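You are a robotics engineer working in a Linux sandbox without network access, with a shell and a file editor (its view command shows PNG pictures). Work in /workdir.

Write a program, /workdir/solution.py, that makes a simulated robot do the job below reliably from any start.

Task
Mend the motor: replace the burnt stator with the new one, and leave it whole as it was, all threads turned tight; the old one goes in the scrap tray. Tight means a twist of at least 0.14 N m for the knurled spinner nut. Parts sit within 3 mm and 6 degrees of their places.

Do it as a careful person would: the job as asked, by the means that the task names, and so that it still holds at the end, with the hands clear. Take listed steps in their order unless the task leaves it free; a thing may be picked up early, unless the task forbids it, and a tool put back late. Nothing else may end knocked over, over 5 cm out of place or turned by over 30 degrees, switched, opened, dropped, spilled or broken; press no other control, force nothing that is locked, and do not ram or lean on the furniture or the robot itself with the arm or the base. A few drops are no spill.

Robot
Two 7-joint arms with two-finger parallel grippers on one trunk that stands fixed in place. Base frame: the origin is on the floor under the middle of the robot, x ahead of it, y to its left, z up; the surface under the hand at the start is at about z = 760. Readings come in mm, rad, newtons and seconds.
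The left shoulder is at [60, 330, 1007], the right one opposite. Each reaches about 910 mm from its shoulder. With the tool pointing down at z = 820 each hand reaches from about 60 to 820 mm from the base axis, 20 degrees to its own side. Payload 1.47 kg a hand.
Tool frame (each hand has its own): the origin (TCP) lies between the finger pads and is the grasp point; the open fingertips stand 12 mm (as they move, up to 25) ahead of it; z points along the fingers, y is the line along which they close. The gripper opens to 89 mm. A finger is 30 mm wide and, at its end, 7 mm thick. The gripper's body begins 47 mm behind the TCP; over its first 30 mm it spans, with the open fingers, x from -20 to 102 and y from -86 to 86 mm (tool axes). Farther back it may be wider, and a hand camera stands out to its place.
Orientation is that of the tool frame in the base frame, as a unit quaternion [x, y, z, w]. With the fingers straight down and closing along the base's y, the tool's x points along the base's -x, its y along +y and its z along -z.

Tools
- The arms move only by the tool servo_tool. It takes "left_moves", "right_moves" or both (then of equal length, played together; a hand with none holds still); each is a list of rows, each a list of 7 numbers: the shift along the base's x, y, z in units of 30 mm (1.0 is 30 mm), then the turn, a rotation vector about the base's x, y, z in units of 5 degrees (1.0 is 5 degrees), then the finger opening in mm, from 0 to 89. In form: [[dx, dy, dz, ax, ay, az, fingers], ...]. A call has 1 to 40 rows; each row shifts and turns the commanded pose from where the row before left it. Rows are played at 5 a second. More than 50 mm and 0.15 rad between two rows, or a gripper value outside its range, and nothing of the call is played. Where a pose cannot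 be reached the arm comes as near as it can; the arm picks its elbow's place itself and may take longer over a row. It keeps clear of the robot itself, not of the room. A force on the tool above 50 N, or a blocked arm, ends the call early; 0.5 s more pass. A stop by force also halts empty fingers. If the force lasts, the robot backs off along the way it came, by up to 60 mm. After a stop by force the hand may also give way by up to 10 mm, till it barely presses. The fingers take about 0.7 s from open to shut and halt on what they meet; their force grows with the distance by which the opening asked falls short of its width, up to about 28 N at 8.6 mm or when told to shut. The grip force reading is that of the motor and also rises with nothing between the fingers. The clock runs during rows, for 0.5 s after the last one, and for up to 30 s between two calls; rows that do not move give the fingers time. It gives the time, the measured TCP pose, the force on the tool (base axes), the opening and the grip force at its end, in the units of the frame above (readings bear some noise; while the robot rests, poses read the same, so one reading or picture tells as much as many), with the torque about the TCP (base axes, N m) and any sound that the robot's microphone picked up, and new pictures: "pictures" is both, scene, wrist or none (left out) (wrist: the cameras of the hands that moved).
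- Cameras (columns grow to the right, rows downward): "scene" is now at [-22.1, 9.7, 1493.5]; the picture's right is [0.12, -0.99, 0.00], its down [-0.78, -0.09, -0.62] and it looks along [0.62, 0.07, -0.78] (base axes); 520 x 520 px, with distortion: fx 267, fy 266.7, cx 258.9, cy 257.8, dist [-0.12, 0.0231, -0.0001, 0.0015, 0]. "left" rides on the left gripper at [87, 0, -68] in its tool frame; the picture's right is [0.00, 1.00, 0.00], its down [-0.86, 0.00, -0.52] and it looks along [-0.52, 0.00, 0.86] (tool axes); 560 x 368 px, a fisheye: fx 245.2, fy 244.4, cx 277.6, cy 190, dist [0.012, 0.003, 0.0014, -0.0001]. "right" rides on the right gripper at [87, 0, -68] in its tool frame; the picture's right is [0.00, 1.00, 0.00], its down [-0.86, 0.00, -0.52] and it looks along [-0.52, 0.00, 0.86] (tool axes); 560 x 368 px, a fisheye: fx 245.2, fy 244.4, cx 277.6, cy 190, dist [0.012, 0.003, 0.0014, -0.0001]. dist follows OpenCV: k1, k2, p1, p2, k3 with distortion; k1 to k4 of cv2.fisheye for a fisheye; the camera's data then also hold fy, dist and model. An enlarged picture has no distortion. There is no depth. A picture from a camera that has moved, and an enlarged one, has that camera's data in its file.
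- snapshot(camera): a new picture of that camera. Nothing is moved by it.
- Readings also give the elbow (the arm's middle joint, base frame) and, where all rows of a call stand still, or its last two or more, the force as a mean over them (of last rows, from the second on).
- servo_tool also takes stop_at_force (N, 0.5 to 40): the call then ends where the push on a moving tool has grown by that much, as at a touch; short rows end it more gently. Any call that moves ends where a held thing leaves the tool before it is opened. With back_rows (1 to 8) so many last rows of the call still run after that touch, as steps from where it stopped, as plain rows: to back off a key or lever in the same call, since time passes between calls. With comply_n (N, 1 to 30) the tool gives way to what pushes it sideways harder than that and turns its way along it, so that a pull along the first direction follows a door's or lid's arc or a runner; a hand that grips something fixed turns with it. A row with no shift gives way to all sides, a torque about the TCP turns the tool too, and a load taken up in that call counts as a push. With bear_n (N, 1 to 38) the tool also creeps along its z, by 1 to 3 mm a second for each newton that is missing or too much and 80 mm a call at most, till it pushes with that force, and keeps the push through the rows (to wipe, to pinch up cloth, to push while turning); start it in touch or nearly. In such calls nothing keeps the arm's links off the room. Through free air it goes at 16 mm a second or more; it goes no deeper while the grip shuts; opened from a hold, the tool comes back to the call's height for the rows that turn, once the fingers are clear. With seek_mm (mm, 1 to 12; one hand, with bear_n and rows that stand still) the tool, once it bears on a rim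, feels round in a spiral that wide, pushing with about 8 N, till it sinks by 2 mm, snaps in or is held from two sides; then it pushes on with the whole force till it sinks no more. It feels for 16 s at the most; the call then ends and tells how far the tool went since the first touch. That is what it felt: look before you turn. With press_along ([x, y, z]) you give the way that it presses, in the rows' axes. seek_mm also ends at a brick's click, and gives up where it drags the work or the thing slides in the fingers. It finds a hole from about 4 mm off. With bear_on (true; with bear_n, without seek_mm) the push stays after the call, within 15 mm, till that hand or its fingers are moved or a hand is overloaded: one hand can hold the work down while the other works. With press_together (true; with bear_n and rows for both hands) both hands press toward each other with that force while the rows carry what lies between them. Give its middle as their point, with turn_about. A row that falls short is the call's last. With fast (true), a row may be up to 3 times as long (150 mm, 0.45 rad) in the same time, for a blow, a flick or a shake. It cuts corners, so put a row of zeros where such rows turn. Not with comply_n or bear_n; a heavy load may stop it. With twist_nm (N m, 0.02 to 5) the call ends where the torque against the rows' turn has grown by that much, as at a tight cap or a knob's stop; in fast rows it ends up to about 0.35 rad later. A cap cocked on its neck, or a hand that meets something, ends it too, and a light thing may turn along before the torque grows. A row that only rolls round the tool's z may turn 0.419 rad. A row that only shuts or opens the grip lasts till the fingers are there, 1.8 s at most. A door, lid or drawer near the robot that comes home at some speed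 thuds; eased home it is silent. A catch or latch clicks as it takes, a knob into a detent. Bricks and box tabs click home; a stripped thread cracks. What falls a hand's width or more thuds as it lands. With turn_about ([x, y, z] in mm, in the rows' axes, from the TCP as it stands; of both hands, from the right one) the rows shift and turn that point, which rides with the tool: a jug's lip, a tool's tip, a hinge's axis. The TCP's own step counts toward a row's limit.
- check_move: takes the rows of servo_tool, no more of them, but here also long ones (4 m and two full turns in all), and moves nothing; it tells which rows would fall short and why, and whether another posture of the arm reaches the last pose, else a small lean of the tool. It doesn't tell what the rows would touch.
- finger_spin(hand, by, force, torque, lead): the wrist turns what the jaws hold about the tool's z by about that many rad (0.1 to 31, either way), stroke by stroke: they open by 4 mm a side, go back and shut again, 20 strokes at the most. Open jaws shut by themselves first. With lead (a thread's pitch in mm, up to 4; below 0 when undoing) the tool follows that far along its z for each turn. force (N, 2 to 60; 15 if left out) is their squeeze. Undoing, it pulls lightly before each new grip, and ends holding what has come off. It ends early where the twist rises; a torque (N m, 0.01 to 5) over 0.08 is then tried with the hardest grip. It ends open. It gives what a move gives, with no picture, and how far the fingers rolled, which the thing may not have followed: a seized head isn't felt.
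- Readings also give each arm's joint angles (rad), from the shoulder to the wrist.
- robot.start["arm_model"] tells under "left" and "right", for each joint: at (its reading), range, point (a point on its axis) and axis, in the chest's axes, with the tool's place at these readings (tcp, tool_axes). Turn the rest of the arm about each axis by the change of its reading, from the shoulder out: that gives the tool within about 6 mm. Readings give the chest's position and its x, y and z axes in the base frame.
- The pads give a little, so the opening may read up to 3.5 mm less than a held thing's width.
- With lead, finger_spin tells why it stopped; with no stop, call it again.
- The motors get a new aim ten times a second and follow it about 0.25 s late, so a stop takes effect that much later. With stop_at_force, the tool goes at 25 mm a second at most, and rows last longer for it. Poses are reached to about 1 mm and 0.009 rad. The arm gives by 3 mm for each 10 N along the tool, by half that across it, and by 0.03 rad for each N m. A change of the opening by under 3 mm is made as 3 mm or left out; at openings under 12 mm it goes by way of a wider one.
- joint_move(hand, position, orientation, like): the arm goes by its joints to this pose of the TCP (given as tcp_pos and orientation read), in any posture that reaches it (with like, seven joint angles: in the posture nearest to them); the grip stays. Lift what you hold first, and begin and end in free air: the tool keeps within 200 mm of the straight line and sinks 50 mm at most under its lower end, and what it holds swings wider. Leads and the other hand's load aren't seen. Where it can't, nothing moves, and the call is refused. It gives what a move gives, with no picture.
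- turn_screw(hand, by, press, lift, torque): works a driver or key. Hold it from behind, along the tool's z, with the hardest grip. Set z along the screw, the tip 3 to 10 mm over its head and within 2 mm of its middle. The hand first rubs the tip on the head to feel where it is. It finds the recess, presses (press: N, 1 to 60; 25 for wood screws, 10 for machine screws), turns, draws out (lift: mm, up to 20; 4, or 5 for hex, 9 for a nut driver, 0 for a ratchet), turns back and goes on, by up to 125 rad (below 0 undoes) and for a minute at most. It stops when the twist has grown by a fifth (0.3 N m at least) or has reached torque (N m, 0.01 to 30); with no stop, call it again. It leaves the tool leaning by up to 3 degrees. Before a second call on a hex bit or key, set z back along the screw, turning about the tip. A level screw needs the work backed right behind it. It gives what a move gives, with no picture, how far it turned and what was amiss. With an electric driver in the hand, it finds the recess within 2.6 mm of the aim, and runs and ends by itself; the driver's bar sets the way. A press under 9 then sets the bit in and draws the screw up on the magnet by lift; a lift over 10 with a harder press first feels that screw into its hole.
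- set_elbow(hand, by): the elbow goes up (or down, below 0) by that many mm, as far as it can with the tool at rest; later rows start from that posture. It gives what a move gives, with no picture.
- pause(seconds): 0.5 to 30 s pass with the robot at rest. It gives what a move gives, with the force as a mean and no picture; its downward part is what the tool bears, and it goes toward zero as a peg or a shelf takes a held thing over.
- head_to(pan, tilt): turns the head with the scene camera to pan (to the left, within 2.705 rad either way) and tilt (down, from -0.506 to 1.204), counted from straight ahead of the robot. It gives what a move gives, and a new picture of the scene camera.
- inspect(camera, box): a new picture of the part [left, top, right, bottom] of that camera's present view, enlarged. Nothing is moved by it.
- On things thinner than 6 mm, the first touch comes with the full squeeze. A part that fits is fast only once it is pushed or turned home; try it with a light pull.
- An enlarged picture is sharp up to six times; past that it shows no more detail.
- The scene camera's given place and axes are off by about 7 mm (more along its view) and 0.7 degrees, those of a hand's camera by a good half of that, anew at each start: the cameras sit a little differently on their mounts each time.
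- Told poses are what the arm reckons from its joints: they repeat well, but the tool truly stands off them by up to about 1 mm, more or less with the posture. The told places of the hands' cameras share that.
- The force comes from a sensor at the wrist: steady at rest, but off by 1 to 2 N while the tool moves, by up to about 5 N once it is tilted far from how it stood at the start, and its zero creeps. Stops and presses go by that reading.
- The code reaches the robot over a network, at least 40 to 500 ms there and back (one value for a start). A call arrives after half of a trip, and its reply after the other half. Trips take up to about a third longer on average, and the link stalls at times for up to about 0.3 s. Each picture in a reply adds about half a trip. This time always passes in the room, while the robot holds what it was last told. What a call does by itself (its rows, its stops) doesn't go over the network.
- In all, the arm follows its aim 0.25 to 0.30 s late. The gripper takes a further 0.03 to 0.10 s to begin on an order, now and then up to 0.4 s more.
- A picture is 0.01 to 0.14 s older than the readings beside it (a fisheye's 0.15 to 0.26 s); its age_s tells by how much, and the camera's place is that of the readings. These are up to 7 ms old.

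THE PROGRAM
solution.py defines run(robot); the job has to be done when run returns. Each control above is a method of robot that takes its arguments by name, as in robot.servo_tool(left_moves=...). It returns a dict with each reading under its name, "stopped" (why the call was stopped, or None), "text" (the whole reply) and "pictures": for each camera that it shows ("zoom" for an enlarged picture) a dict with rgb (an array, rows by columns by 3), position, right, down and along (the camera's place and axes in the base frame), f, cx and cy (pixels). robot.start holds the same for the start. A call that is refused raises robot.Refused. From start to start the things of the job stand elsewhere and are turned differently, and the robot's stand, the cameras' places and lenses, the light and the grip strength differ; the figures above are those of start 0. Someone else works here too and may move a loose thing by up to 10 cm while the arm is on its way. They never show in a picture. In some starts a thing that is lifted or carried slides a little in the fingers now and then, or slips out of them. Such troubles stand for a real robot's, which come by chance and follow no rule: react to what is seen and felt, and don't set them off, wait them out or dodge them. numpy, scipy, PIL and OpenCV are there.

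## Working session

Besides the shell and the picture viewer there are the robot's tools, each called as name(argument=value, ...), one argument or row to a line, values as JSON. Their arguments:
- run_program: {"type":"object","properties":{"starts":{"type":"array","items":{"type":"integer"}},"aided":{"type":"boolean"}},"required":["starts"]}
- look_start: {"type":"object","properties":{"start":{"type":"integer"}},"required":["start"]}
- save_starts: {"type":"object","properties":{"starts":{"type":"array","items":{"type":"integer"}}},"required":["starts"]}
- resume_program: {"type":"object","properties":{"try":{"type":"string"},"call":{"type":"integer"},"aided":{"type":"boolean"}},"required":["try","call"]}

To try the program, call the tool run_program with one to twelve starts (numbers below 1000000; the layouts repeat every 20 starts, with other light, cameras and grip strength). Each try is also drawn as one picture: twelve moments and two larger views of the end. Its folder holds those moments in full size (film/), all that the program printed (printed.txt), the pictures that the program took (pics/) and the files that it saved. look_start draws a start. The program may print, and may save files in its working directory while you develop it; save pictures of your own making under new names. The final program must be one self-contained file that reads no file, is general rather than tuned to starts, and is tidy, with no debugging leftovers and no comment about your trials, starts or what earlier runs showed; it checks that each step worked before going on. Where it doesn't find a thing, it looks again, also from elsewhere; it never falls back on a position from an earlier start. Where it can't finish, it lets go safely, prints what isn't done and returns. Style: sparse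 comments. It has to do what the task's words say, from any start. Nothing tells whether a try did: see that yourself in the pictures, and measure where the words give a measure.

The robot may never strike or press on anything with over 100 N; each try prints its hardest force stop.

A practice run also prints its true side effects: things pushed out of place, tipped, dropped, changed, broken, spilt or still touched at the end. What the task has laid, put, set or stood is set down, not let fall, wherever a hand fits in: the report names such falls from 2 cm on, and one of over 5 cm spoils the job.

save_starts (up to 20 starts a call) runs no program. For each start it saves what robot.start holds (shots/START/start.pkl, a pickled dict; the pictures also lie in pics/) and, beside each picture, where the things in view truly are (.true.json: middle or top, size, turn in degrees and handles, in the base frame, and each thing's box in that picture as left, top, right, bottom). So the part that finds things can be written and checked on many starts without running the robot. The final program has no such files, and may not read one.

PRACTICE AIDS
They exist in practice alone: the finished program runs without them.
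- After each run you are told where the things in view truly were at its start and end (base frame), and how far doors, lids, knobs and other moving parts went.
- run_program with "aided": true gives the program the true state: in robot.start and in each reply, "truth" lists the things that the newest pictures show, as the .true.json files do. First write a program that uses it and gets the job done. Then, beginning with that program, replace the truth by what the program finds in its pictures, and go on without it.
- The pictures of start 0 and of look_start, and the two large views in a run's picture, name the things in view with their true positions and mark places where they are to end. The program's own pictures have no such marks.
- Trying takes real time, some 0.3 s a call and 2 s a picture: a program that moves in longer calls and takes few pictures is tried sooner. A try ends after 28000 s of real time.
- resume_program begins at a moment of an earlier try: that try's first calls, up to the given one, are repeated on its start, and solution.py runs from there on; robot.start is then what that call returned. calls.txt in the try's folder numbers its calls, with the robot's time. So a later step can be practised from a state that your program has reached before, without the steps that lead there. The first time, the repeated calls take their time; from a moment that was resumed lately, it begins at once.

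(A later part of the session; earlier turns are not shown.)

run_program(
  starts=[0,2,13,15,17,6],
  aided=true,
)

```text
start 0: the program ran to its end; ended at 143 s after 114 calls; force stops 0; side effects: none; picture: runs/015_start0/film.png
truly, at the start (base frame, mm): new stator middle [460.0, 29.0, 777.0], turned -173.0 degrees; motor bell middle [557.0, 146.0, 831.0], turned -90.0 degrees; long carbon propeller middle [557.0, 146.0, 849.0], turned -90.0 degrees; red drive washer middle [557.0, 146.0, 859.0], turned -90.0 degrees; knurled spinner nut middle [557.0, 146.0, 877.0], turned -90.0 degrees; scrap tray top [577.0, -116.0, 773.0], turned -90.0 degrees; scrap tray middle [577.0, -116.0, 781.0], turned -90.0 degrees; lid middle [734.0, -105.0, 866.0], turned -90.0 degrees; propeller tub middle [734.0, -105.0, 814.0], turned -90.0 degrees; thrust stand middle [557.0, 146.0, 821.0], turned -90.0 degrees; teal kit board middle [557.0, 146.0, 764.0], turned -90.0 degrees
truly, at the end (base frame, mm): new stator middle [460.0, 29.0, 777.0], turned -173.0 degrees; motor bell middle [557.0, 146.0, 831.0], turned -90.0 degrees; long carbon propeller middle [557.0, 146.0, 849.0], turned -90.0 degrees; knurled spinner nut middle [557.0, 146.0, 877.0], turned -90.0 degrees; scrap tray top [577.0, -116.0, 773.0], turned -90.0 degrees; memory card middle [461.0, 604.0, 765.0], turned -3.0 degrees; memory card middle [488.0, 604.0, 765.0], turned 0.0 degrees; memory card middle [515.0, 604.0, 765.0], turned 3.0 degrees; usb stick middle [582.0, 604.0, 768.0], turned 6.0 degrees
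truly, parts that move: yaw stick turns from 0 (shut) to 25 (open) degrees: -0 at the start, -0 to -0 on the way, -0 at the end; remote's MOTORS button slides from 0 (shut) to 2 (open) mm: -0 at the start, -0 to -0 on the way, -0 at the end; remote's POWER button slides from 0 (shut) to 2 (open) mm: -0 at the start, -0 to -0 on the way, -0 at the end; throttle stick turns from 0 (shut) to 25 (open) degrees: -0 at the start, -0 to -0 on the way, -0 at the end; rear left drone arm turns from 0 (shut) to 52 (open) degrees: 52 at the start, 52 to 52 on the way, 52 at the end
Stopped: the thrust stand was not found. Not done: find the stand, undo the nut, take off the spinner nut, take off the drive washer, take off the propeller, take off the bell, scrap the burnt stator, fit the new stator, fit the bell, fit the propeller, fit the drive washer, screw the nut tight

start 2: the program ran to its end; ended at 134 s after 114 calls; force stops 0; side effects: none; picture: runs/015_start2/film.png
truly, at the start (base frame, mm): new stator middle [562.0, 200.0, 777.0], turned 101.0 degrees; motor bell middle [657.0, 246.0, 831.0], turned -90.0 degrees; long carbon propeller middle [657.0, 246.0, 849.0], turned -90.0 degrees; red drive washer middle [657.0, 246.0, 859.0], turned -90.0 degrees; knurled spinner nut middle [657.0, 246.0, 877.0], turned -90.0 degrees; scrap tray top [677.0, -16.0, 773.0], turned -90.0 degrees; thrust stand middle [657.0, 246.0, 821.0], turned -90.0 degrees; teal kit board middle [657.0, 246.0, 764.0], turned -90.0 degrees
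truly, at the end (base frame, mm): new stator middle [562.0, 200.0, 777.0], turned 101.0 degrees; motor bell middle [657.0, 246.0, 831.0], turned -90.0 degrees; long carbon propeller middle [657.0, 246.0, 849.0], turned -90.0 degrees; red drive washer middle [657.0, 246.0, 859.0], turned -90.0 degrees; knurled spinner nut middle [657.0, 246.0, 877.0], turned -90.0 degrees; scrap tray top [677.0, -16.0, 773.0], turned -90.0 degrees
truly, parts that move: yaw stick turns from 0 (shut) to 25 (open) degrees: -0 at the start, -0 to -0 on the way, -0 at the end; rear left drone arm turns from 0 (shut) to 52 (open) degrees: 52 at the start, 52 to 52 on the way, 52 at the end; throttle stick turns from 0 (shut) to 25 (open) degrees: -0 at the start, -0 to -0 on the way, -0 at the end; dotted left-hand rear propeller turns from 0 (shut) to 360 (open) degrees: -0 at the start, -0 to -0 on the way, -0 at the end
Stopped: the thrust stand was not found. Not done: find the stand, undo the nut, take off the spinner nut, take off the drive washer, take off the propeller, take off the bell, scrap the burnt stator, fit the new stator, fit the bell, fit the propeller, fit the drive washer, screw the nut tight

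start 13: the program ran to its end; ended at 294 s after 162 calls; force stops 0; side effects: none; picture: runs/015_start13/film.png
truly, at the start (base frame, mm): new stator middle [705.0, -85.0, 777.0], turned 10.0 degrees; motor bell middle [657.0, 46.0, 831.0], turned -90.0 degrees; long carbon propeller middle [657.0, 46.0, 849.0], turned -90.0 degrees; red drive washer middle [657.0, 46.0, 859.0], turned -90.0 degrees; knurled spinner nut middle [657.0, 46.0, 877.0], turned -90.0 degrees; scrap tray top [677.0, -216.0, 773.0], turned -90.0 degrees; thrust stand middle [657.0, 46.0, 821.0], turned -90.0 degrees; teal kit board middle [657.0, 46.0, 764.0], turned -90.0 degrees
truly, at the end (base frame, mm): new stator middle [705.0, -85.0, 777.0], turned 10.0 degrees; motor bell middle [656.0, 46.0, 831.0], turned -91.0 degrees; long carbon propeller middle [656.0, 46.0, 849.0], turned -91.0 degrees; red drive washer middle [602.0, 251.0, 773.0], turned -88.0 degrees; knurled spinner nut middle [603.0, 198.0, 783.0], turned 143.0 degrees; scrap tray top [677.0, -216.0, 773.0], turned -90.0 degrees; memory card middle [561.0, 504.0, 765.0], turned -3.0 degrees; memory card middle [588.0, 504.0, 765.0], turned 0.0 degrees; memory card middle [615.0, 504.0, 765.0], turned 3.0 degrees
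truly, parts that move: yaw stick turns from 0 (shut) to 25 (open) degrees: -0 at the start, -0 to -0 on the way, -0 at the end; throttle stick turns from 0 (shut) to 25 (open) degrees: -0 at the start, -0 to -0 on the way, -0 at the end; remote's COMPASS button slides from 0 (shut) to 2 (open) mm: -0 at the start, -0 to -0 on the way, -0 at the end; remote's PHOTO button slides from 0 (shut) to 2 (open) mm: -0 at the start, -0 to -0 on the way, -0 at the end; remote's LEVEL button slides from 0 (shut) to 2 (open) mm: -0 at the start, -0 to -0 on the way, -0 at the end; remote's MOTORS button slides from 0 (shut) to 2 (open) mm: -0 at the start, -0 to -0 on the way, -0 at the end; remote's POWER button slides from 0 (shut) to 2 (open) mm: -0 at the start, -0 to -0 on the way, -0 at the end; camera tilt slider slides from 0 (shut) to 32 (open) mm: 0 at the start, 0 to 0 on the way, 0 at the end
Stopped: the propeller was not found. Not done: take off the propeller, take off the bell, scrap the burnt stator, fit the new stator, fit the bell, fit the propeller, fit the drive washer, screw the nut tight

start 15: the program ran to its end; ended at 341 s after 159 calls; force stops 0; side effects: none; picture: runs/015_start15/film.png
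truly, at the start (base frame, mm): new stator middle [703.0, 40.0, 777.0], turned -176.0 degrees; motor bell middle [607.0, 46.0, 831.0], turned -90.0 degrees; long carbon propeller middle [607.0, 46.0, 849.0], turned -90.0 degrees; knurled spinner nut middle [607.0, 46.0, 877.0], turned -90.0 degrees; scrap tray top [573.0, -114.0, 773.0], turned -51.0 degrees; scrap tray middle [573.0, -114.0, 781.0], turned -51.0 degrees; thrust stand middle [607.0, 46.0, 821.0], turned -90.0 degrees; teal kit board middle [607.0, 46.0, 764.0], turned -90.0 degrees
truly, at the end (base frame, mm): new stator middle [703.0, 40.0, 777.0], turned -176.0 degrees; motor bell middle [606.0, 46.0, 831.0], turned -91.0 degrees; long carbon propeller middle [606.0, 46.0, 849.0], turned -91.0 degrees; red drive washer middle [551.0, 251.0, 773.0], turned -90.0 degrees; knurled spinner nut middle [552.0, 197.0, 783.0], turned 127.0 degrees; scrap tray top [573.0, -114.0, 773.0], turned -51.0 degrees; memory card middle [511.0, 504.0, 765.0], turned -3.0 degrees; memory card middle [538.0, 504.0, 765.0], turned 0.0 degrees; memory card middle [565.0, 504.0, 765.0], turned 3.0 degrees; usb stick middle [632.0, 504.0, 768.0], turned 6.0 degrees; parts tray middle [632.0, 577.0, 777.0], turned 0.0 degrees
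truly, parts that move: yaw stick turns from 0 (shut) to 25 (open) degrees: -0 at the start, -0 to -0 on the way, -0 at the end; throttle stick turns from 0 (shut) to 25 (open) degrees: -0 at the start, -0 to -0 on the way, -0 at the end; rear left drone motor turns from 0 (shut) to 360 (open) degrees: 0 at the start, 0 to 0 on the way, 0 at the end; rear left drone arm turns from 0 (shut) to 52 (open) degrees: 52 at the start, 52 to 52 on the way, 52 at the end; remote's COMPASS button slides from 0 (shut) to 2 (open) mm: -0 at the start, -0 to -0 on the way, -0 at the end; remote's PHOTO button slides from 0 (shut) to 2 (open) mm: -0 at the start, -0 to -0 on the way, -0 at the end; remote's LEVEL button slides from 0 (shut) to 2 (open) mm: -0 at the start, -0 to -0 on the way, -0 at the end; remote's MOTORS button slides from 0 (shut) to 2 (open) mm: -0 at the start, -0 to -0 on the way, -0 at the end
Stopped: the propeller was not found. Not done: take off the propeller, take off the bell, scrap the burnt stator, fit the new stator, fit the bell, fit the propeller, fit the drive washer, screw the nut tight

start 17: the program ran to its end; ended at 241 s after 153 calls; force stops 0; side effects: none; picture: runs/015_start17/film.png
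truly, at the start (base frame, mm): new stator middle [448.0, -36.0, 774.0], turned -108.0 degrees; motor bell middle [557.0, 146.0, 831.0], turned -90.0 degrees; long carbon propeller middle [557.0, 146.0, 849.0], turned -90.0 degrees; red drive washer middle [557.0, 146.0, 859.0], turned -90.0 degrees; knurled spinner nut middle [557.0, 146.0, 877.0], turned -90.0 degrees; scrap tray top [596.0, -5.0, 773.0], turned -109.0 degrees; thrust stand middle [557.0, 146.0, 821.0], turned -90.0 degrees; teal kit board middle [557.0, 146.0, 764.0], turned -90.0 degrees; scrap tray middle [596.0, -5.0, 781.0], turned -109.0 degrees; lid middle [734.0, -105.0, 866.0], turned -90.0 degrees
truly, at the end (base frame, mm): new stator middle [448.0, -36.0, 774.0], turned -108.0 degrees; motor bell middle [557.0, 146.0, 831.0], turned -90.0 degrees; long carbon propeller middle [557.0, 146.0, 849.0], turned -90.0 degrees; red drive washer middle [501.0, 351.0, 773.0], turned -90.0 degrees; knurled spinner nut middle [501.0, 296.0, 783.0], turned 94.0 degrees; scrap tray top [596.0, -5.0, 773.0], turned -109.0 degrees; memory card middle [461.0, 604.0, 765.0], turned -3.0 degrees; memory card middle [488.0, 604.0, 765.0], turned 0.0 degrees; memory card middle [515.0, 604.0, 765.0], turned 3.0 degrees; usb stick middle [582.0, 604.0, 768.0], turned 6.0 degrees
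truly, parts that move: yaw stick turns from 0 (shut) to 25 (open) degrees: -0 at the start, -0 to -0 on the way, -0 at the end; rear left drone arm turns from 0 (shut) to 52 (open) degrees: 52 at the start, 52 to 52 on the way, 52 at the end; throttle stick turns from 0 (shut) to 25 (open) degrees: -0 at the start, -0 to -0 on the way, -0 at the end; remote's LEVEL button slides from 0 (shut) to 2 (open) mm: -0 at the start, -0 to -0 on the way, -0 at the end; remote's COMPASS button slides from 0 (shut) to 2 (open) mm: -0 at the start, -0 to -0 on the way, -0 at the end; remote's PHOTO button slides from 0 (shut) to 2 (open) mm: -0 at the start, -0 to -0 on the way, -0 at the end; remote's MOTORS button slides from 0 (shut) to 2 (open) mm: -0 at the start, -0 to -0 on the way, -0 at the end; remote's POWER button slides from 0 (shut) to 2 (open) mm: -0 at the start, -0 to -0 on the way, -0 at the end
Stopped: the propeller was not found. Not done: take off the propeller, take off the bell, scrap the burnt stator, fit the new stator, fit the bell, fit the propeller, fit the drive washer, screw the nut tight

start 6: the program ran to its end; ended at 294 s after 148 calls; force stops 0; side effects: none; picture: runs/015_start6/film.png
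truly, at the start (base frame, mm): new stator middle [414.0, -163.0, 777.0], turned -88.0 degrees; motor bell middle [507.0, 46.0, 831.0], turned -90.0 degrees; long carbon propeller middle [507.0, 46.0, 849.0], turned -90.0 degrees; knurled spinner nut middle [507.0, 46.0, 877.0], turned -90.0 degrees; burnt stator middle [507.0, 46.0, 828.0], turned -90.0 degrees; scrap tray top [527.0, -216.0, 773.0], turned -90.0 degrees; scrap tray middle [527.0, -216.0, 781.0], turned -90.0 degrees; thrust stand middle [507.0, 46.0, 821.0], turned -90.0 degrees; teal kit board middle [507.0, 46.0, 764.0], turned -90.0 degrees; lid middle [684.0, -205.0, 866.0], turned -90.0 degrees
truly, at the end (base frame, mm): new stator middle [414.0, -163.0, 777.0], turned -88.0 degrees; motor bell middle [507.0, 45.0, 831.0], turned -90.0 degrees; long carbon propeller middle [507.0, 45.0, 849.0], turned -90.0 degrees; red drive washer middle [450.0, 250.0, 773.0], turned -90.0 degrees; knurled spinner nut middle [452.0, 196.0, 783.0], turned -76.0 degrees; burnt stator middle [507.0, 46.0, 828.0], turned -90.0 degrees; scrap tray top [527.0, -216.0, 773.0], turned -90.0 degrees; memory card middle [411.0, 504.0, 765.0], turned -3.0 degrees; memory card middle [438.0, 504.0, 765.0], turned 0.0 degrees; memory card middle [465.0, 504.0, 765.0], turned 3.0 degrees; usb stick middle [532.0, 504.0, 768.0], turned 6.0 degrees; parts tray middle [532.0, 577.0, 777.0], turned 0.0 degrees; hex key set middle [532.0, 654.0, 778.0], turned 0.0 degrees; scrap tray middle [527.0, -216.0, 781.0], turned -90.0 degrees
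truly, parts that move: yaw stick turns from 0 (shut) to 25 (open) degrees: -0 at the start, -0 to -0 on the way, -0 at the end; rear left drone arm turns from 0 (shut) to 52 (open) degrees: 52 at the start, 52 to 52 on the way, 52 at the end; throttle stick turns from 0 (shut) to 25 (open) degrees: -0 at the start, -0 to -0 on the way, -0 at the end; dotted left-hand rear propeller turns from 0 (shut) to 360 (open) degrees: -0 at the start, -0 to -0 on the way, -0 at the end; remote's COMPASS button slides from 0 (shut) to 2 (open) mm: -0 at the start, -0 to -0 on the way, -0 at the end; remote's PHOTO button slides from 0 (shut) to 2 (open) mm: -0 at the start, -0 to -0 on the way, -0 at the end; remote's LEVEL button slides from 0 (shut) to 2 (open) mm: -0 at the start, -0 to -0 on the way, -0 at the end; remote's MOTORS button slides from 0 (shut) to 2 (open) mm: -0 at the start, -0 to -0 on the way, -0 at the end
Stopped: the propeller was not found. Not done: take off the propeller, take off the bell, scrap the burnt stator, fit the new stator, fit the bell, fit the propeller, fit the drive washer, screw the nut tight
```

```bash
cd /workdir && ls && wc -l src/*.py dbg.py dev.py && cat src/a_head.py src/b_view.py src/c_shape.py
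```

```text
base.py
cal0.py
dbg.py
dev.py
e.py
geo.py
mont.py
pics
runs
shots
solution.py
src
start0
tmp
   79 src/a_head.py
   82 src/b_view.py
  106 src/c_shape.py
  107 src/d_parts.py
  183 src/e_arm.py
  290 src/f_bench.py
  271 src/g_job.py
   69 dbg.py
   28 dev.py
 1215 total
"""Replaces the burnt stator of the motor on the thrust stand. Lengths in mm, angles in degrees."""
import cv2
import numpy as np
from scipy.optimize import least_squares
from scipy.spatial import cKDTree
from scipy.spatial.transform import Rotation as Rot

UP = np.array([0.0, 0.0, 1.0])

# The kit. Heights count from the top of the board, sizes are half lengths along and across the stand's x.
BOARD, PLATE, SCREWS, TRAY = (100, 330), (48, 65), (39, 56), (50, 42)
TABLE, TRAY_FLOOR, PLATE_TOP, SCREW_TOP, TRAY_RIM, SHAFT_TIP, NUT_TOP = -9, 4, 10, 11, 24, 104, 122
BLADE = 108
TRAVEL = 158


class Trouble(Exception):
    """The job cannot go on."""


class Setback(Exception):
    """A step did not work and is to be begun again."""


def unit(v):
    return v / (np.linalg.norm(v, axis=-1, keepdims=True) + 1e-12)


def wrap(angle, period=360.0):
    return (angle + period / 2) % period - period / 2


def turn(yaw):
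    return Rot.from_euler('z', yaw, degrees=True)


def heading(v):
    return np.degrees(np.arctan2(v[1], v[0]))


def slant(axis):
    return np.degrees(np.arccos(np.clip(axis[2], -1, 1)))


def upright(axis):
    """The least turn that takes the vertical to `axis`."""
    return Rot.from_rotvec(unit(np.cross(UP, axis) + [1e-9, 0, 0]) * slant(axis), degrees=True)


def at(xy, z):
    return np.array([xy[0], xy[1], z], float)


def apart(a, b):
    return np.linalg.norm(np.asarray(a)[..., :2] - np.asarray(b)[..., :2], axis=-1)


def ramp(value, start, end):
    return np.clip((value - start) / (end - start), 0, 1)


def circle(radius, z, count):
    a = np.arange(count) * 2 * np.pi / count
    return np.stack([radius * np.cos(a), radius * np.sin(a), np.full(count, float(z))], -1)


def lattice(half, step):
    """Level grid of points about the origin, as (rows, columns, 3)."""
    x, y = (np.arange(-int(h / step), int(h / step) + 1) * float(step) for h in np.broadcast_to(half, 2))
    return np.stack(np.meshgrid(x, y, [0.0], indexing='ij'), -1)[:, :, 0]


def peaks(points, scores, gap, count):
    """Indices of the best scores that lie at least `gap` apart."""
    scores, found = np.array(scores, float), []
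    while len(found) < count and scores.max() > -np.inf:
        found.append(scores.argmax())
        scores[np.linalg.norm(points - points[found[-1]], axis=-1) < gap] = -np.inf
    return found
# ---------------------------------------------------------------- pictures

class View:
    """A picture with its camera; `mount` (shift, turn in camera axes) corrects the told place."""

    def __init__(self, pic, mount=None):
        self.pic, self.rgb = pic, np.ascontiguousarray(pic['rgb'])
        self.f = np.array([pic['f'], pic.get('fy', pic['f'])], float)
        self.c = np.array([pic['cx'], pic['cy']], float)
        self.model, self.dist = pic.get('model'), np.array(pic.get('dist', []), float)
        self.told = Rot.from_matrix(np.array([pic['right'], pic['down'], pic['along']], float).T)
        self.tensors, self.colours = {}, {}
        self.place(np.zeros(6) if mount is None else mount)

    def place(self, mount):
        self.eye = np.array(self.pic['position'], float) + self.told.apply(mount[:3])
        self.axes = (self.told * Rot.from_rotvec(mount[3:])).as_matrix()

    def project(self, points):
        q = (np.asarray(points, float) - self.eye) @ self.axes
        k = self.dist
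        if self.model == 'fisheye':
            r = np.hypot(q[..., 0], q[..., 1]) + 1e-9
            t = np.arctan2(r, q[..., 2])
            m = q[..., :2] * (t * np.polyval([*k[3::-1], 1], t * t) / r)[..., None]
        else:
            m = q[..., :2] / np.maximum(q[..., 2:], 1e-3)
            if len(k):
                u, v = m[..., 0], m[..., 1]
                r2 = np.minimum(u * u + v * v, 3.0)
                g = np.polyval([k[4], k[1], k[0], 1], r2)
                m = np.stack([u * g + 2 * k[2] * u * v + k[3] * (r2 + 2 * u * u),
                              v * g + 2 * k[3] * u * v + k[2] * (r2 + 2 * v * v)], -1)
        return m * self.f + self.c

    def sees(self, uv, margin=2):
        h, w = self.rgb.shape[:2]
        return (uv[..., 0] > margin) & (uv[..., 0] < w - 1 - margin) & (uv[..., 1] > margin) & (uv[..., 1] < h - 1 - margin)

    def scale(self, point):
        """Pixels per mm at a point."""
        side = unit(np.cross(point - self.eye, self.axes[:, 1]))
        return np.linalg.norm(self.project(point + side) - self.project(point))

    def colour(self, name, points):
        """How much of that colour, from 0 to 1, the picture shows at these points."""
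        if not self.colours:
            rgb = cv2.GaussianBlur(self.rgb.astype(np.float32), (0, 0), 0.8)
            r, g, b = np.moveaxis(np.log(rgb + 8), -1, 0)
            warm, cool, light = r - g, b - g, rgb.mean(2)
            teal = ramp(warm, -0.22, -0.36) * ramp(cool, 0.35, 0.2)
            grey = ramp(abs(warm), 0.2, 0.1) * ramp(abs(cool), 0.2, 0.12)
            self.colours = dict(
                light=light, teal=teal, blue=ramp(cool, 0.25, 0.45),
                red=ramp(warm, 0.4, 0.7) * ramp(cool, -0.55, -0.35),
                orange=ramp(cool, -0.45, -0.7) * ramp(warm, 0.15, 0.3),
                white=grey * ramp(light, 90, 130), dark=ramp(light, 90, 60) * (1 - teal),
                metal=ramp(warm, -0.3, -0.15) * ramp(warm, 0.4, 0.25) * ramp(abs(cool), 0.4, 0.25))
        return sample(self.colours[name], self.project(points))

    def edge(self, uv, normal, blur):
        """How strong an edge with that normal is at these pixels, in units of the picture's grain."""
        blur = round(max(blur, 0.8), 1)
        if blur not in self.tensors:
            image = cv2.GaussianBlur(np.sqrt(self.rgb.astype(np.float32) + 6), (0, 0), blur)
            gx, gy = cv2.Sobel(image, cv2.CV_32F, 1, 0), cv2.Sobel(image, cv2.CV_32F, 0, 1)
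            tensor = np.stack([(gx * gx).sum(2), (gx * gy).sum(2), (gy * gy).sum(2)], -1) * blur ** 2
            grain = np.percentile((tensor[..., 0] + tensor[..., 2])[::3, ::3], 35)
            self.tensors[blur] = tensor / (grain + 0.15)
        xx, xy, yy = np.moveaxis(sample(self.tensors[blur], uv), -1, 0)
        a, b = normal[..., 0], normal[..., 1]
        across = np.maximum(xx * a * a + 2 * xy * a * b + yy * b * b, 0)
        return np.maximum(np.sqrt(across) - np.sqrt(np.maximum(xx + yy - across, 0)), 0)


def sample(image, uv):
    flat = np.clip(uv, -9, 9999).astype(np.float32).reshape(-1, 2)
    rows = np.resize(flat, (len(flat) // 1024 + 1, 1024, 2))
    out = cv2.remap(image, rows[..., 0], rows[..., 1], cv2.INTER_LINEAR)
    return out.reshape(rows.shape[0] * 1024, -1)[:len(flat)].reshape(uv.shape[:-1] + image.shape[2:])




# ---------------------------------------------------------------- turned parts

OUTLINE = 72


class Shape:
    """A convex turned body. `profile` holds (radius, height) from the foot up; `rings` holds the circles that
    show as edges, each with the slopes of the faces that meet there (0 for a side, 90 for a top)."""

    def __init__(self, profile, rings):
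        self.radius, self.height = np.max(profile, 0)
        self.mesh = np.vstack([circle(r, z, 72) for r, z in profile])
        self.rings = rings

    def edges(self, eye, middle, axis):
        """Points and tangents, in the base frame, of the edges seen from `eye`; the outline comes first."""
        rot = upright(axis)
        foot = middle - axis * self.height / 2
        eye = rot.inv().apply(eye - foot)
        rays = upright(unit(UP * self.height / 2 - eye)).inv().apply(self.mesh - eye)
        flat = rays[:, :2] / rays[:, 2:]
        hull = cv2.convexHull(flat.astype(np.float32), returnPoints=False)[:, 0]
        hull = np.append(hull, hull[0])
        run = np.append(0, np.cumsum(np.linalg.norm(np.diff(flat[hull], axis=0), axis=1)))
        stops = np.arange(OUTLINE) * run[-1] / OUTLINE
        points = [np.stack([np.interp(stops, run, c) for c in self.mesh[hull].T], -1)]
        tangents = [np.diff(self.mesh[hull], axis=0)[np.searchsorted(run, stops, 'right') - 1]]
        for r, z, *slopes in self.rings:
            ring = circle(r, z, 32 if r < 5 else 56)
            out = unit(ring * [1, 1, 0])
            facing = [(unit(eye - ring) * (out * np.cos(s) + UP * np.sin(s))).sum(1) > 0.15 for s in np.radians(slopes)]
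            shown = np.all(facing, 0)
            points.append(ring[shown])
            tangents.append(np.cross(UP, out[shown]))
        return rot.apply(np.vstack(points)) + foot, rot.apply(unit(np.vstack(tangents)))


def trace(view, points, tangents):
    """Pixels of edge points and the edges' normals there."""
    uv = view.project(points)
    along = unit(view.project(points + 0.05 * tangents) - uv)
    return uv, along[..., ::-1] * [1, -1]


def fit(view, shape, middle, axis, slack, lean=0.01, reaches=(1.6, 0.8, 0.4)):
    """Draws a shape onto the edges of a picture. `slack` (mm along each base axis) and `lean` (degrees) say how far
    it may plausibly be from the given pose. Returns the middle, the axis and the share of its edges that were found."""
    spread = np.array([*np.broadcast_to(slack, 3), lean, lean], float)
    scale, x = view.scale(middle), np.zeros(5)

    def tilt(x):
        return Rot.from_rotvec(upright(axis).apply([x[3], x[4], 0]), degrees=True)

    for reach in reaches:
        points, tangents = shape.edges(view.eye, middle + x[:3], tilt(x).apply(axis))
        uv, normal = trace(view, points, tangents)
        steps = np.linspace(-1, 1, 21)
        span = max(reach * scale, 1.5)
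        strength = view.edge(uv[:, None] + normal[:, None] * steps[:, None] * span, normal[:, None], 1.0 + span / 12)
        crests = (strength[:, 1:-1] >= strength[:, :-2]) & (strength[:, 1:-1] > strength[:, 2:])
        best = (np.sqrt(strength[:, 1:-1]) * crests * (1 - 0.6 * steps[1:-1] ** 2)).argmax(1) + 1
        a, b, c = (strength[np.arange(len(uv)), best + k] for k in (-1, 0, 1))
        offset = (steps[best] + 0.05 * np.clip((c - a) / (2 * b - a - c + 1e-6), -1, 1)) * span
        weight = b / (b + 3) * crests.any(1) * view.sees(uv)
        target, local = uv + normal * offset[:, None], tilt(x).inv().apply(points - middle - x[:3])

        def misses(x):
            return ((view.project(tilt(x).apply(local) + middle + x[:3]) - target) * normal).sum(1) / scale

        for _ in range(5):
            miss = misses(x)
            slope = np.stack([(misses(x + d) - miss) / 0.01 for d in np.eye(5) * 0.01], 1)
            trust = weight / (1 + (miss / (0.25 * reach)) ** 2) / 0.5 ** 2
            x = x - np.linalg.solve(slope.T * trust @ slope + np.diag(spread ** -2), slope.T * trust @ miss + x / spread ** 2)
    share = np.mean(weight * (np.abs(misses(x)) < max(0.25, 0.8 / scale)))
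    return middle + x[:3], tilt(x).apply(axis), share


def match(view, part, middle, axis, shifts, step):
    """How well a part explains the picture at each of these shifts, which lie about `step` apart."""
    points, tangents = (a[::2] for a in part.shape.edges(view.eye, middle, axis))
    normal = trace(view, points, tangents)[1]
    blur = 1.2 * 1.3 ** round(np.log(max(0.5 * step * view.scale(middle), 1)) / np.log(1.3))
    strength = view.edge(view.project(points + shifts[:, None]), normal, blur)
    return np.mean(strength / (strength + 4), 1) * (0.4 + 0.6 * tint(view, part, middle, axis, shifts))


def tint(view, part, middle, axis, shifts):
    """How well, from 0 to 1, the colours within the outline suit a part."""
    rim = part.shape.edges(view.eye, middle, axis)[0][:OUTLINE:4] - middle
    inside = middle + np.vstack([0.35 * rim[::2], 0.6 * rim, 0.85 * rim]) + shifts[:, None]
    suits = ramp(view.colour(part.colour, inside).mean(1), 0.03, 0.2)
    return suits * ramp(view.colour(part.shuns, inside).mean(1), 0.2, 0.08) if part.shuns else suits


def search(view, part, poses, shifts, step, count=3, **freedom):
    """Fits (quality, middle, axis) of a part, best first, from the poses (middle, axis), each tried at all shifts."""
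    scores = np.concatenate([match(view, part, middle, axis, shifts, step) for middle, axis in poses])
    states = np.vstack([np.c_[middle + shifts, np.tile(axis * 20, (len(shifts), 1))] for middle, axis in poses])
    fits = []
    for k in peaks(states, scores, 2.5 * step, count):
        middle, axis, share = fit(view, part.shape, states[k, :3], states[k, 3:] / 20, **freedom)
        fits.append((share * (0.4 + 0.6 * tint(view, part, middle, axis, np.zeros((1, 3)))[0]), middle, axis))
    return sorted(fits, key=lambda f: -f[0])
```

```bash
cd /workdir && cat src/d_parts.py src/e_arm.py
```

```text
# ---------------------------------------------------------------- the things of the job

class Part:
    """`seat` is the height of its foot in the motor, `hold` that of the fingertips over its foot, and
    `period` the turn after which it looks the same."""

    def __init__(self, name, shape, colour, shuns=None, seat=0.0, hold=0.0, period=None):
        self.name, self.shape, self.colour, self.shuns = name, shape, colour, shuns
        self.seat, self.hold, self.period = seat, hold, period
        self.radius, self.height = shape.radius, shape.height
        self.middle, self.axis, self.yaw, self.home_yaw = None, UP, 0.0, None
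        self.mounted, self.placed = False, False

    def footprint(self, yaw):
        points = np.vstack([circle(self.radius, 0, 16), np.zeros(3)])
        if self.period == 180:
            points = np.vstack([points, turn(yaw).apply(lattice((BLADE, 9), 9).reshape(-1, 3))])
        return points

    def read_yaw(self, view):
        """Its turn about the vertical, from the blades, the windows or the teeth."""
        angles = np.arange(360.0)
        if self.period == 180:
            rays = np.stack([circle(r, 0, 360) for r in range(18, 56, 2)]) + self.middle
            white = view.colour('white', rays).mean(0).reshape(2, 180).sum(0)
            off = wrap(angles[:180] - np.convolve(np.tile(white, 3), np.hanning(31), 'same')[180:360].argmax(), 180)
            white = white * (abs(off) < 25) + 1e-6
            self.yaw = (np.average(off, weights=white) - off[0]) % 180
        elif self.period:
            radii, z = ((14, 15.5, 17), 12.5) if self.period == 60 else ((19.5, 19.8), 6)
            light = np.log(view.colour('light', np.stack([circle(r, z, 360) for r in radii]) + self.middle) + 8).mean(0)
            self.yaw = np.angle(np.sum(light * np.exp(2j * np.pi * angles / self.period))) / (2 * np.pi) * self.period


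def make_parts():
    dome = [(11.9 * (1 - t ** 1.7) ** 0.65, 11 + 17 * t) for t in (0.15, 0.3, 0.45, 0.6, 0.72, 0.82, 0.9, 0.96, 1)]
    nut = Shape([(12, 0), (12.1, 11)] + dome, [(12.1, 11, 0, 20)])
    washer, hub, bell = (Shape([(r, 0), (r, h)], [(r, h, 0, 90), (3.3, h, 90)]) for r, h in ((11, 8), (11, 11), (24, 25)))
    stator = Shape([(9.5, 0), (20.4, 2), (20.4, 14), (9.5, 16)],
                   [(20.4, 14, 0, 90), (19.15, 14, 90), (9.5, 16, 90), (7.3, 16, 90)])
    return (Part('spinner nut', nut, 'metal', 'red', seat=94, hold=1.8),
            Part('drive washer', washer, 'red', seat=86, hold=1.2),
            Part('propeller', hub, 'dark', 'red', seat=75, hold=1.5, period=180),
            Part('bell', bell, 'blue', seat=50, hold=9, period=60),
            Part('burnt stator', stator, 'dark', 'orange', seat=51, hold=3, period=30),
            Part('new stator', stator, 'orange', seat=51, hold=3, period=30))


SHAFT = Part('shaft', Shape([(3, 0), (3, 9), (2.1, 10)], [(2.1, 10, 90)]), 'metal')
CORNERS = np.array([(1, 1, 0), (1, -1, 0), (-1, 1, 0), (-1, -1, 0)])


def blue_on_board(view, level):
    """Likely places of the motor: something blue at its height with the teal board to both sides."""
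    grid = lattice((450, 700), 4) + [600, 0, level]
    teal = view.colour('teal', grid)
    sides = cv2.blur(teal, (45, 35))
    blue = cv2.GaussianBlur(view.colour('blue', grid + 60 * UP), (0, 0), 3)
    score = (blue * (np.roll(sides, 42, 1) + 0.05) * (np.roll(sides, -42, 1) + 0.05)).ravel()
    points = grid.reshape(-1, 3)
    return [points[k] for k in peaks(points, score, 80, 2) if score[k] > 0.002]


def find_screws(view, centre, yaw, reach):
    """The corner screws of the stand's plate, as (which corner, pixel)."""
    grid = lattice(reach + 80, 1) + centre
    image = sample(cv2.GaussianBlur(view.rgb, (0, 0), 1), view.project(grid)).min(2).astype(np.float32)
    ground = cv2.morphologyEx(image, cv2.MORPH_OPEN, cv2.getStructuringElement(cv2.MORPH_ELLIPSE, (11, 11)))
    spots = np.clip(cv2.GaussianBlur(image, (0, 0), 1.5) - ground, 0, 45) * ramp(ground, 170, 130)
    spots = cv2.GaussianBlur(cv2.dilate(spots, np.ones((5, 5), np.uint8)), (0, 0), 1.5)
    trials = []
    for twist in yaw + np.arange(-8, 9, 2):
        for size in (0.94, 0.97, 1, 1.03, 1.06):
            cells = np.round(turn(twist).apply(CORNERS * [*SCREWS, 0] * size)[:, :2]).astype(int) + 80
            total = sum(spots[i:i + 2 * reach + 1, j:j + 2 * reach + 1] for i, j in cells)
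            trials.append((total.max(), cells + np.unravel_index(total.argmax(), total.shape)))
    found = []
    for corner, (i, j) in enumerate(max(trials, key=lambda t: t[0])[1]):
        patch = lattice(9, 0.25) + grid[i, j]
        light = cv2.GaussianBlur(view.colour('light', patch), (0, 0), 1)
        low, high = np.median(light), light[20:-20, 20:-20].max()
        count, labels, stats, _ = cv2.connectedComponentsWithStats((light > (low + high) / 2).astype(np.uint8))
        for k in range(1, count):
            width, height, area = stats[k, 2:] / [4, 4, 16]
            if 22 < area < 50 and area > 0.68 * width * height and abs(width - height) < 1.5 and high > low + 20:
                found.append((corner, view.project(patch[labels == k].mean(0))))
    return found


def find_tray(view, near, level):
    """Middle and yaw of the red tray, or None. What is dark may be a hand in front of it and counts neither way."""
    grid = lattice(230, 2) + at(near, level)
    planes = [grid + z * UP for z in (4, TRAY_RIM - 2)]
    red = np.min([view.colour('red', p) for p in planes], 0)
    clear = np.min([view.sees(view.project(p)) * ramp(view.colour('light', p), 30, 55) for p in planes], 0)
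    evidence = (red - (1 - red) * clear).astype(np.float32)
    trials = []
    for yaw in range(0, 180, 4):
        out = (abs(turn(-yaw).apply(lattice(76, 2).reshape(-1, 3))[:, :2]) - TRAY).max(1).reshape(77, 77)
        inside = (out < -1).astype(np.float32)
        score = (cv2.filter2D(evidence, -1, inside) - cv2.filter2D(red, -1, np.float32((out > 1) & (out < 10)))) / inside.sum()
        score += 0.2 * cv2.filter2D((1 - red) * clear, -1, np.float32((out > 1) & (out < 8))) / inside.sum()
        trials.append((score.max(), grid.reshape(-1, 3)[score.argmax()], yaw))
    score, middle, yaw = max(trials, key=lambda t: t[0])
    return (middle, yaw) if score > 0.4 else None


# ---------------------------------------------------------------- arms

WIND = 162


def pointing_down(yaw):
    """Tool pointing down with its camera toward heading `yaw` + 180."""
    return turn(yaw) * Rot.from_quat([0, 1, 0, 0])


def tip_reach(opening):
    """How far the fingertips stand ahead of the TCP."""
    return np.sqrt(55.0 ** 2 - (opening / 2 - 9.0) ** 2) - 30.04


def hand_blocks(opening):
    """The hand as blocks (x from, x to, |y| from, |y| to, foremost z) in the tool frame."""
    half, tip = opening / 2, tip_reach(opening)
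    return np.array([(-15, 15, half - 4, half + 8, tip + 1), (-15, 15, half, half + 15, tip - 13),
                     (-20, 20, half, half + 30, -4), (-31, 31, -99, half + 50, -38),
                     (0, 110, -99, 22, -42), (-57, 0, -99, 22, -70)])


class Arm:
    """One arm with its commanded pose (p, R), its camera and what it holds."""

    def __init__(self, robot, side):
        self.robot, self.side, self.now = robot, side, robot.start
        self.sign = 1 if side == 'left' else -1
        self.shoulder = np.array([60.0, 330.0 * self.sign, 1007.0])
        self.p, self.R, self.opening = self.pos, self.rot, min(self.width, 89.0)
        self.mount, self.calibrated, self.rested, self.parked = np.zeros(6), False, True, False
        self.held, self.offset, self.held_axis, self.twist, self.facing = None, np.zeros(3), -UP, 0.0, 0.0
        camera = View(robot.start['pictures'][side])
        self.lens = camera.pic
        self.eye, self.axes = self.rot.inv().apply(camera.eye - self.pos), self.rot.inv() * camera.told

    def read(self, name):
        return np.array(self.now[f'{self.side}_{name}'], float)

    pos = property(lambda self: self.read('tcp_pos'))
    rot = property(lambda self: Rot.from_quat(self.read('orientation')))
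    force = property(lambda self: self.read('ft_force'))
    torque = property(lambda self: self.read('moment')[2])
    width = property(lambda self: float(self.read('width')))
    wrist = property(lambda self: np.degrees(self.read('joint angles')[6]) * self.sign)
    yaw = property(lambda self: heading(self.R.apply([-1, 0, 0])))

    def play(self, rows, **options):
        """Rows are (shift in mm, turn in degrees, opening). Returns why they were stopped, if they were."""
        rows = np.array(rows, float)
        for batch in np.split(rows, range(40, len(rows), 40)):
            moves = batch / [30, 30, 30, 5, 5, 5, 1]
            self.now = self.robot.servo_tool(**{self.side + '_moves': moves.tolist()}, **options)
            self.opening, self.rested, self.parked = batch[-1, 6], False, False
            stopped = self.now['stopped']
            if stopped:
                self.p, self.R = self.pos, self.rot
                if self.held and 'asked' not in stopped:
                    self.rest()
            else:
                self.p = self.p + batch[:, :3].sum(0)
                for row in batch:
                    self.R = Rot.from_rotvec(row[3:6], degrees=True) * self.R
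                if np.linalg.norm(self.force) < 2 and np.linalg.norm(self.p - self.pos) > 2:
                    self.p = self.pos
            if self.held and self.width < 2 * self.held.radius - 6:
                part = self.drop()
                part.placed = False
                raise Setback(f'the {part.name} slipped out of the fingers')
            if stopped:
                return stopped
        return None

    def drop(self):
        """Notes where the held part leaves the hand."""
        part, self.held = self.held, None
        part.middle, part.axis, part.yaw = self.pos + self.rot.apply(self.offset), UP, self.yaw + self.twist
        part.placed = True
        return part

    def leg(self, shift=(0, 0, 0), spin=(0, 0, 0), opening=None, step=45.0):
        shift, spin = np.array(shift, float), np.array(spin, float)
        n = int(max(1, np.ceil(np.linalg.norm(shift) / step), np.ceil(np.linalg.norm(spin) / 8.4)))
        return [[*shift / n, *spin / n, self.opening if opening is None else opening]] * n

    def roll(self, angle, opening=None):
        """Rows that turn the tool about its own axis, anticlockwise as seen from behind it."""
        n = int(max(1, np.ceil(abs(angle) / 23.5)))
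        return [[0, 0, 0, *self.R.apply([0, 0, -angle / n]), self.opening if opening is None else opening]] * n

    def orbit(self, angle, rise):
        """Rows that turn the held part about its own upright axis."""
        n = int(np.ceil(abs(angle) / 8.4))
        path = -turn(np.linspace(0, angle, n + 1)[:, None]).apply(self.R.apply(self.offset))
        return [[x, y, rise / n, 0, 0, angle / n, self.opening] for x, y, _ in np.diff(path, axis=0)]

    def spin_to(self, rot):
        return (rot * self.R.inv()).as_rotvec(degrees=True)

    def go(self, point, rot=None, opening=None, step=45.0, **options):
        return self.play(self.leg(point - self.p, self.spin_to(self.R if rot is None else rot), opening, step), **options)

    def grip(self, opening):
        self.play(self.leg(opening=opening))

    def rest(self):
        self.now, self.rested = self.robot.pause(seconds=0.5), True

    def span(self, z):
        """How far from its shoulder the hand can be at that height while it points down."""
        return np.sqrt(649.0 ** 2 - (z + 247 - self.shoulder[2]) ** 2) + 61

    def reaches(self, points, z):
        return apart(points, self.shoulder) <= self.span(z)

    def nearest(self, point):
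        share = min(1.0, self.span(point[2]) / apart(point, self.shoulder))
        return at(self.shoulder + (point - self.shoulder) * share, point[2])

    def swing(self, point):
        return wrap(heading(point - self.shoulder) - heading(self.p - self.shoulder))

    def wrist_at(self, point, yaw):
        return wrap(self.wrist + yaw - self.yaw - self.swing(point))

    def travel(self, point, yaw, safe, opening=None):
        """To a point, pointing down: by way of the safe height, and rolling the way that the wrist allows."""
        level = pointing_down(self.yaw)
        spin = self.wrist_at(point, yaw) - self.wrist + self.swing(point)
        if apart(point, self.p) < 12 and abs(spin) < 12:
            self.go(point, pointing_down(yaw), opening)
        else:
            if self.p[2] < safe - 3 or slant(self.R.apply(-UP)) > 1:
                self.go(at(self.p, max(safe, self.p[2])), level)
            rolled = spin - self.swing(point) if abs(spin) > 40 else 0.0
            rows = self.roll(rolled) if rolled else []
            over = at(point, max(safe, point[2]))
            rows += self.leg(over - self.p, UP * (spin - rolled), opening, 36.0 if self.held else 45.0)
            if over[2] > point[2]:
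                rows += self.leg(opening=opening) + self.leg(point - over, opening=opening)
            self.play(rows)
        for _ in range(2):
            askew = np.degrees((pointing_down(yaw) * self.rot.inv()).magnitude())
            if np.linalg.norm(self.pos - point) < 3 and askew < 1.5:
                return
            self.p, self.R = self.pos, self.rot
            self.go(point, pointing_down(yaw), step=5, stop_at_force=8)
        raise Setback(f'the {self.side} hand did not get to its place')

    def lower(self, target, rot, beyond=0.0, near=1.0, force=3.5):
        """Feels its way down along the tool. Returns how far short of `target` it came to rest."""
        down = rot.apply(UP)
        gap = (target - self.p) @ down
        for _ in range(4):
            slow = target - down * min(6.0, gap)
            rows = self.leg(slow - self.p, self.spin_to(rot), step=5) + self.leg(target + down * beyond - slow, step=2)
            stopped = self.play(rows, stop_at_force=force)
            before, gap = gap, (target - self.pos) @ down
            if not stopped or gap < near or before - gap < 1:
                break
        return gap

    def wiggle(self, radius):
        """Presses lightly and circles, so that a held part finds its way onto the shaft."""
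        path = np.vstack([np.zeros(3), circle(radius, -1.8, 8), [radius, 0, -1.8], [0, 0, -1.8]])
        twists = np.diff([0, 0, 3, 0, -3, 0, 3, 0, -3, 0, 0])
        self.play([[*shift, 0, 0, twist, self.opening] for shift, twist in zip(np.diff(path, axis=0), twists)])

    def look(self, point, radius):
        """An enlarged picture of what lies within `radius` of a point."""
        if not self.rested:
            self.rest()
        right, down, along = (self.rot * self.axes).as_matrix().T
        place = dict(position=self.pos + self.rot.apply(self.eye), right=right, down=down, along=along)
        whole = View({**self.lens, **place}, self.mount)
        size = np.array(whole.rgb.shape[1::-1]) - 1
        half = np.clip(radius * whole.scale(point), 45, 140)
        middle = np.clip(whole.project(point), half, size - half)
        box = [int(round(v)) for v in (*(middle - half), *(middle + half))]
        return View(self.robot.inspect(camera=self.side, box=box)['pictures']['zoom'], self.mount)
```

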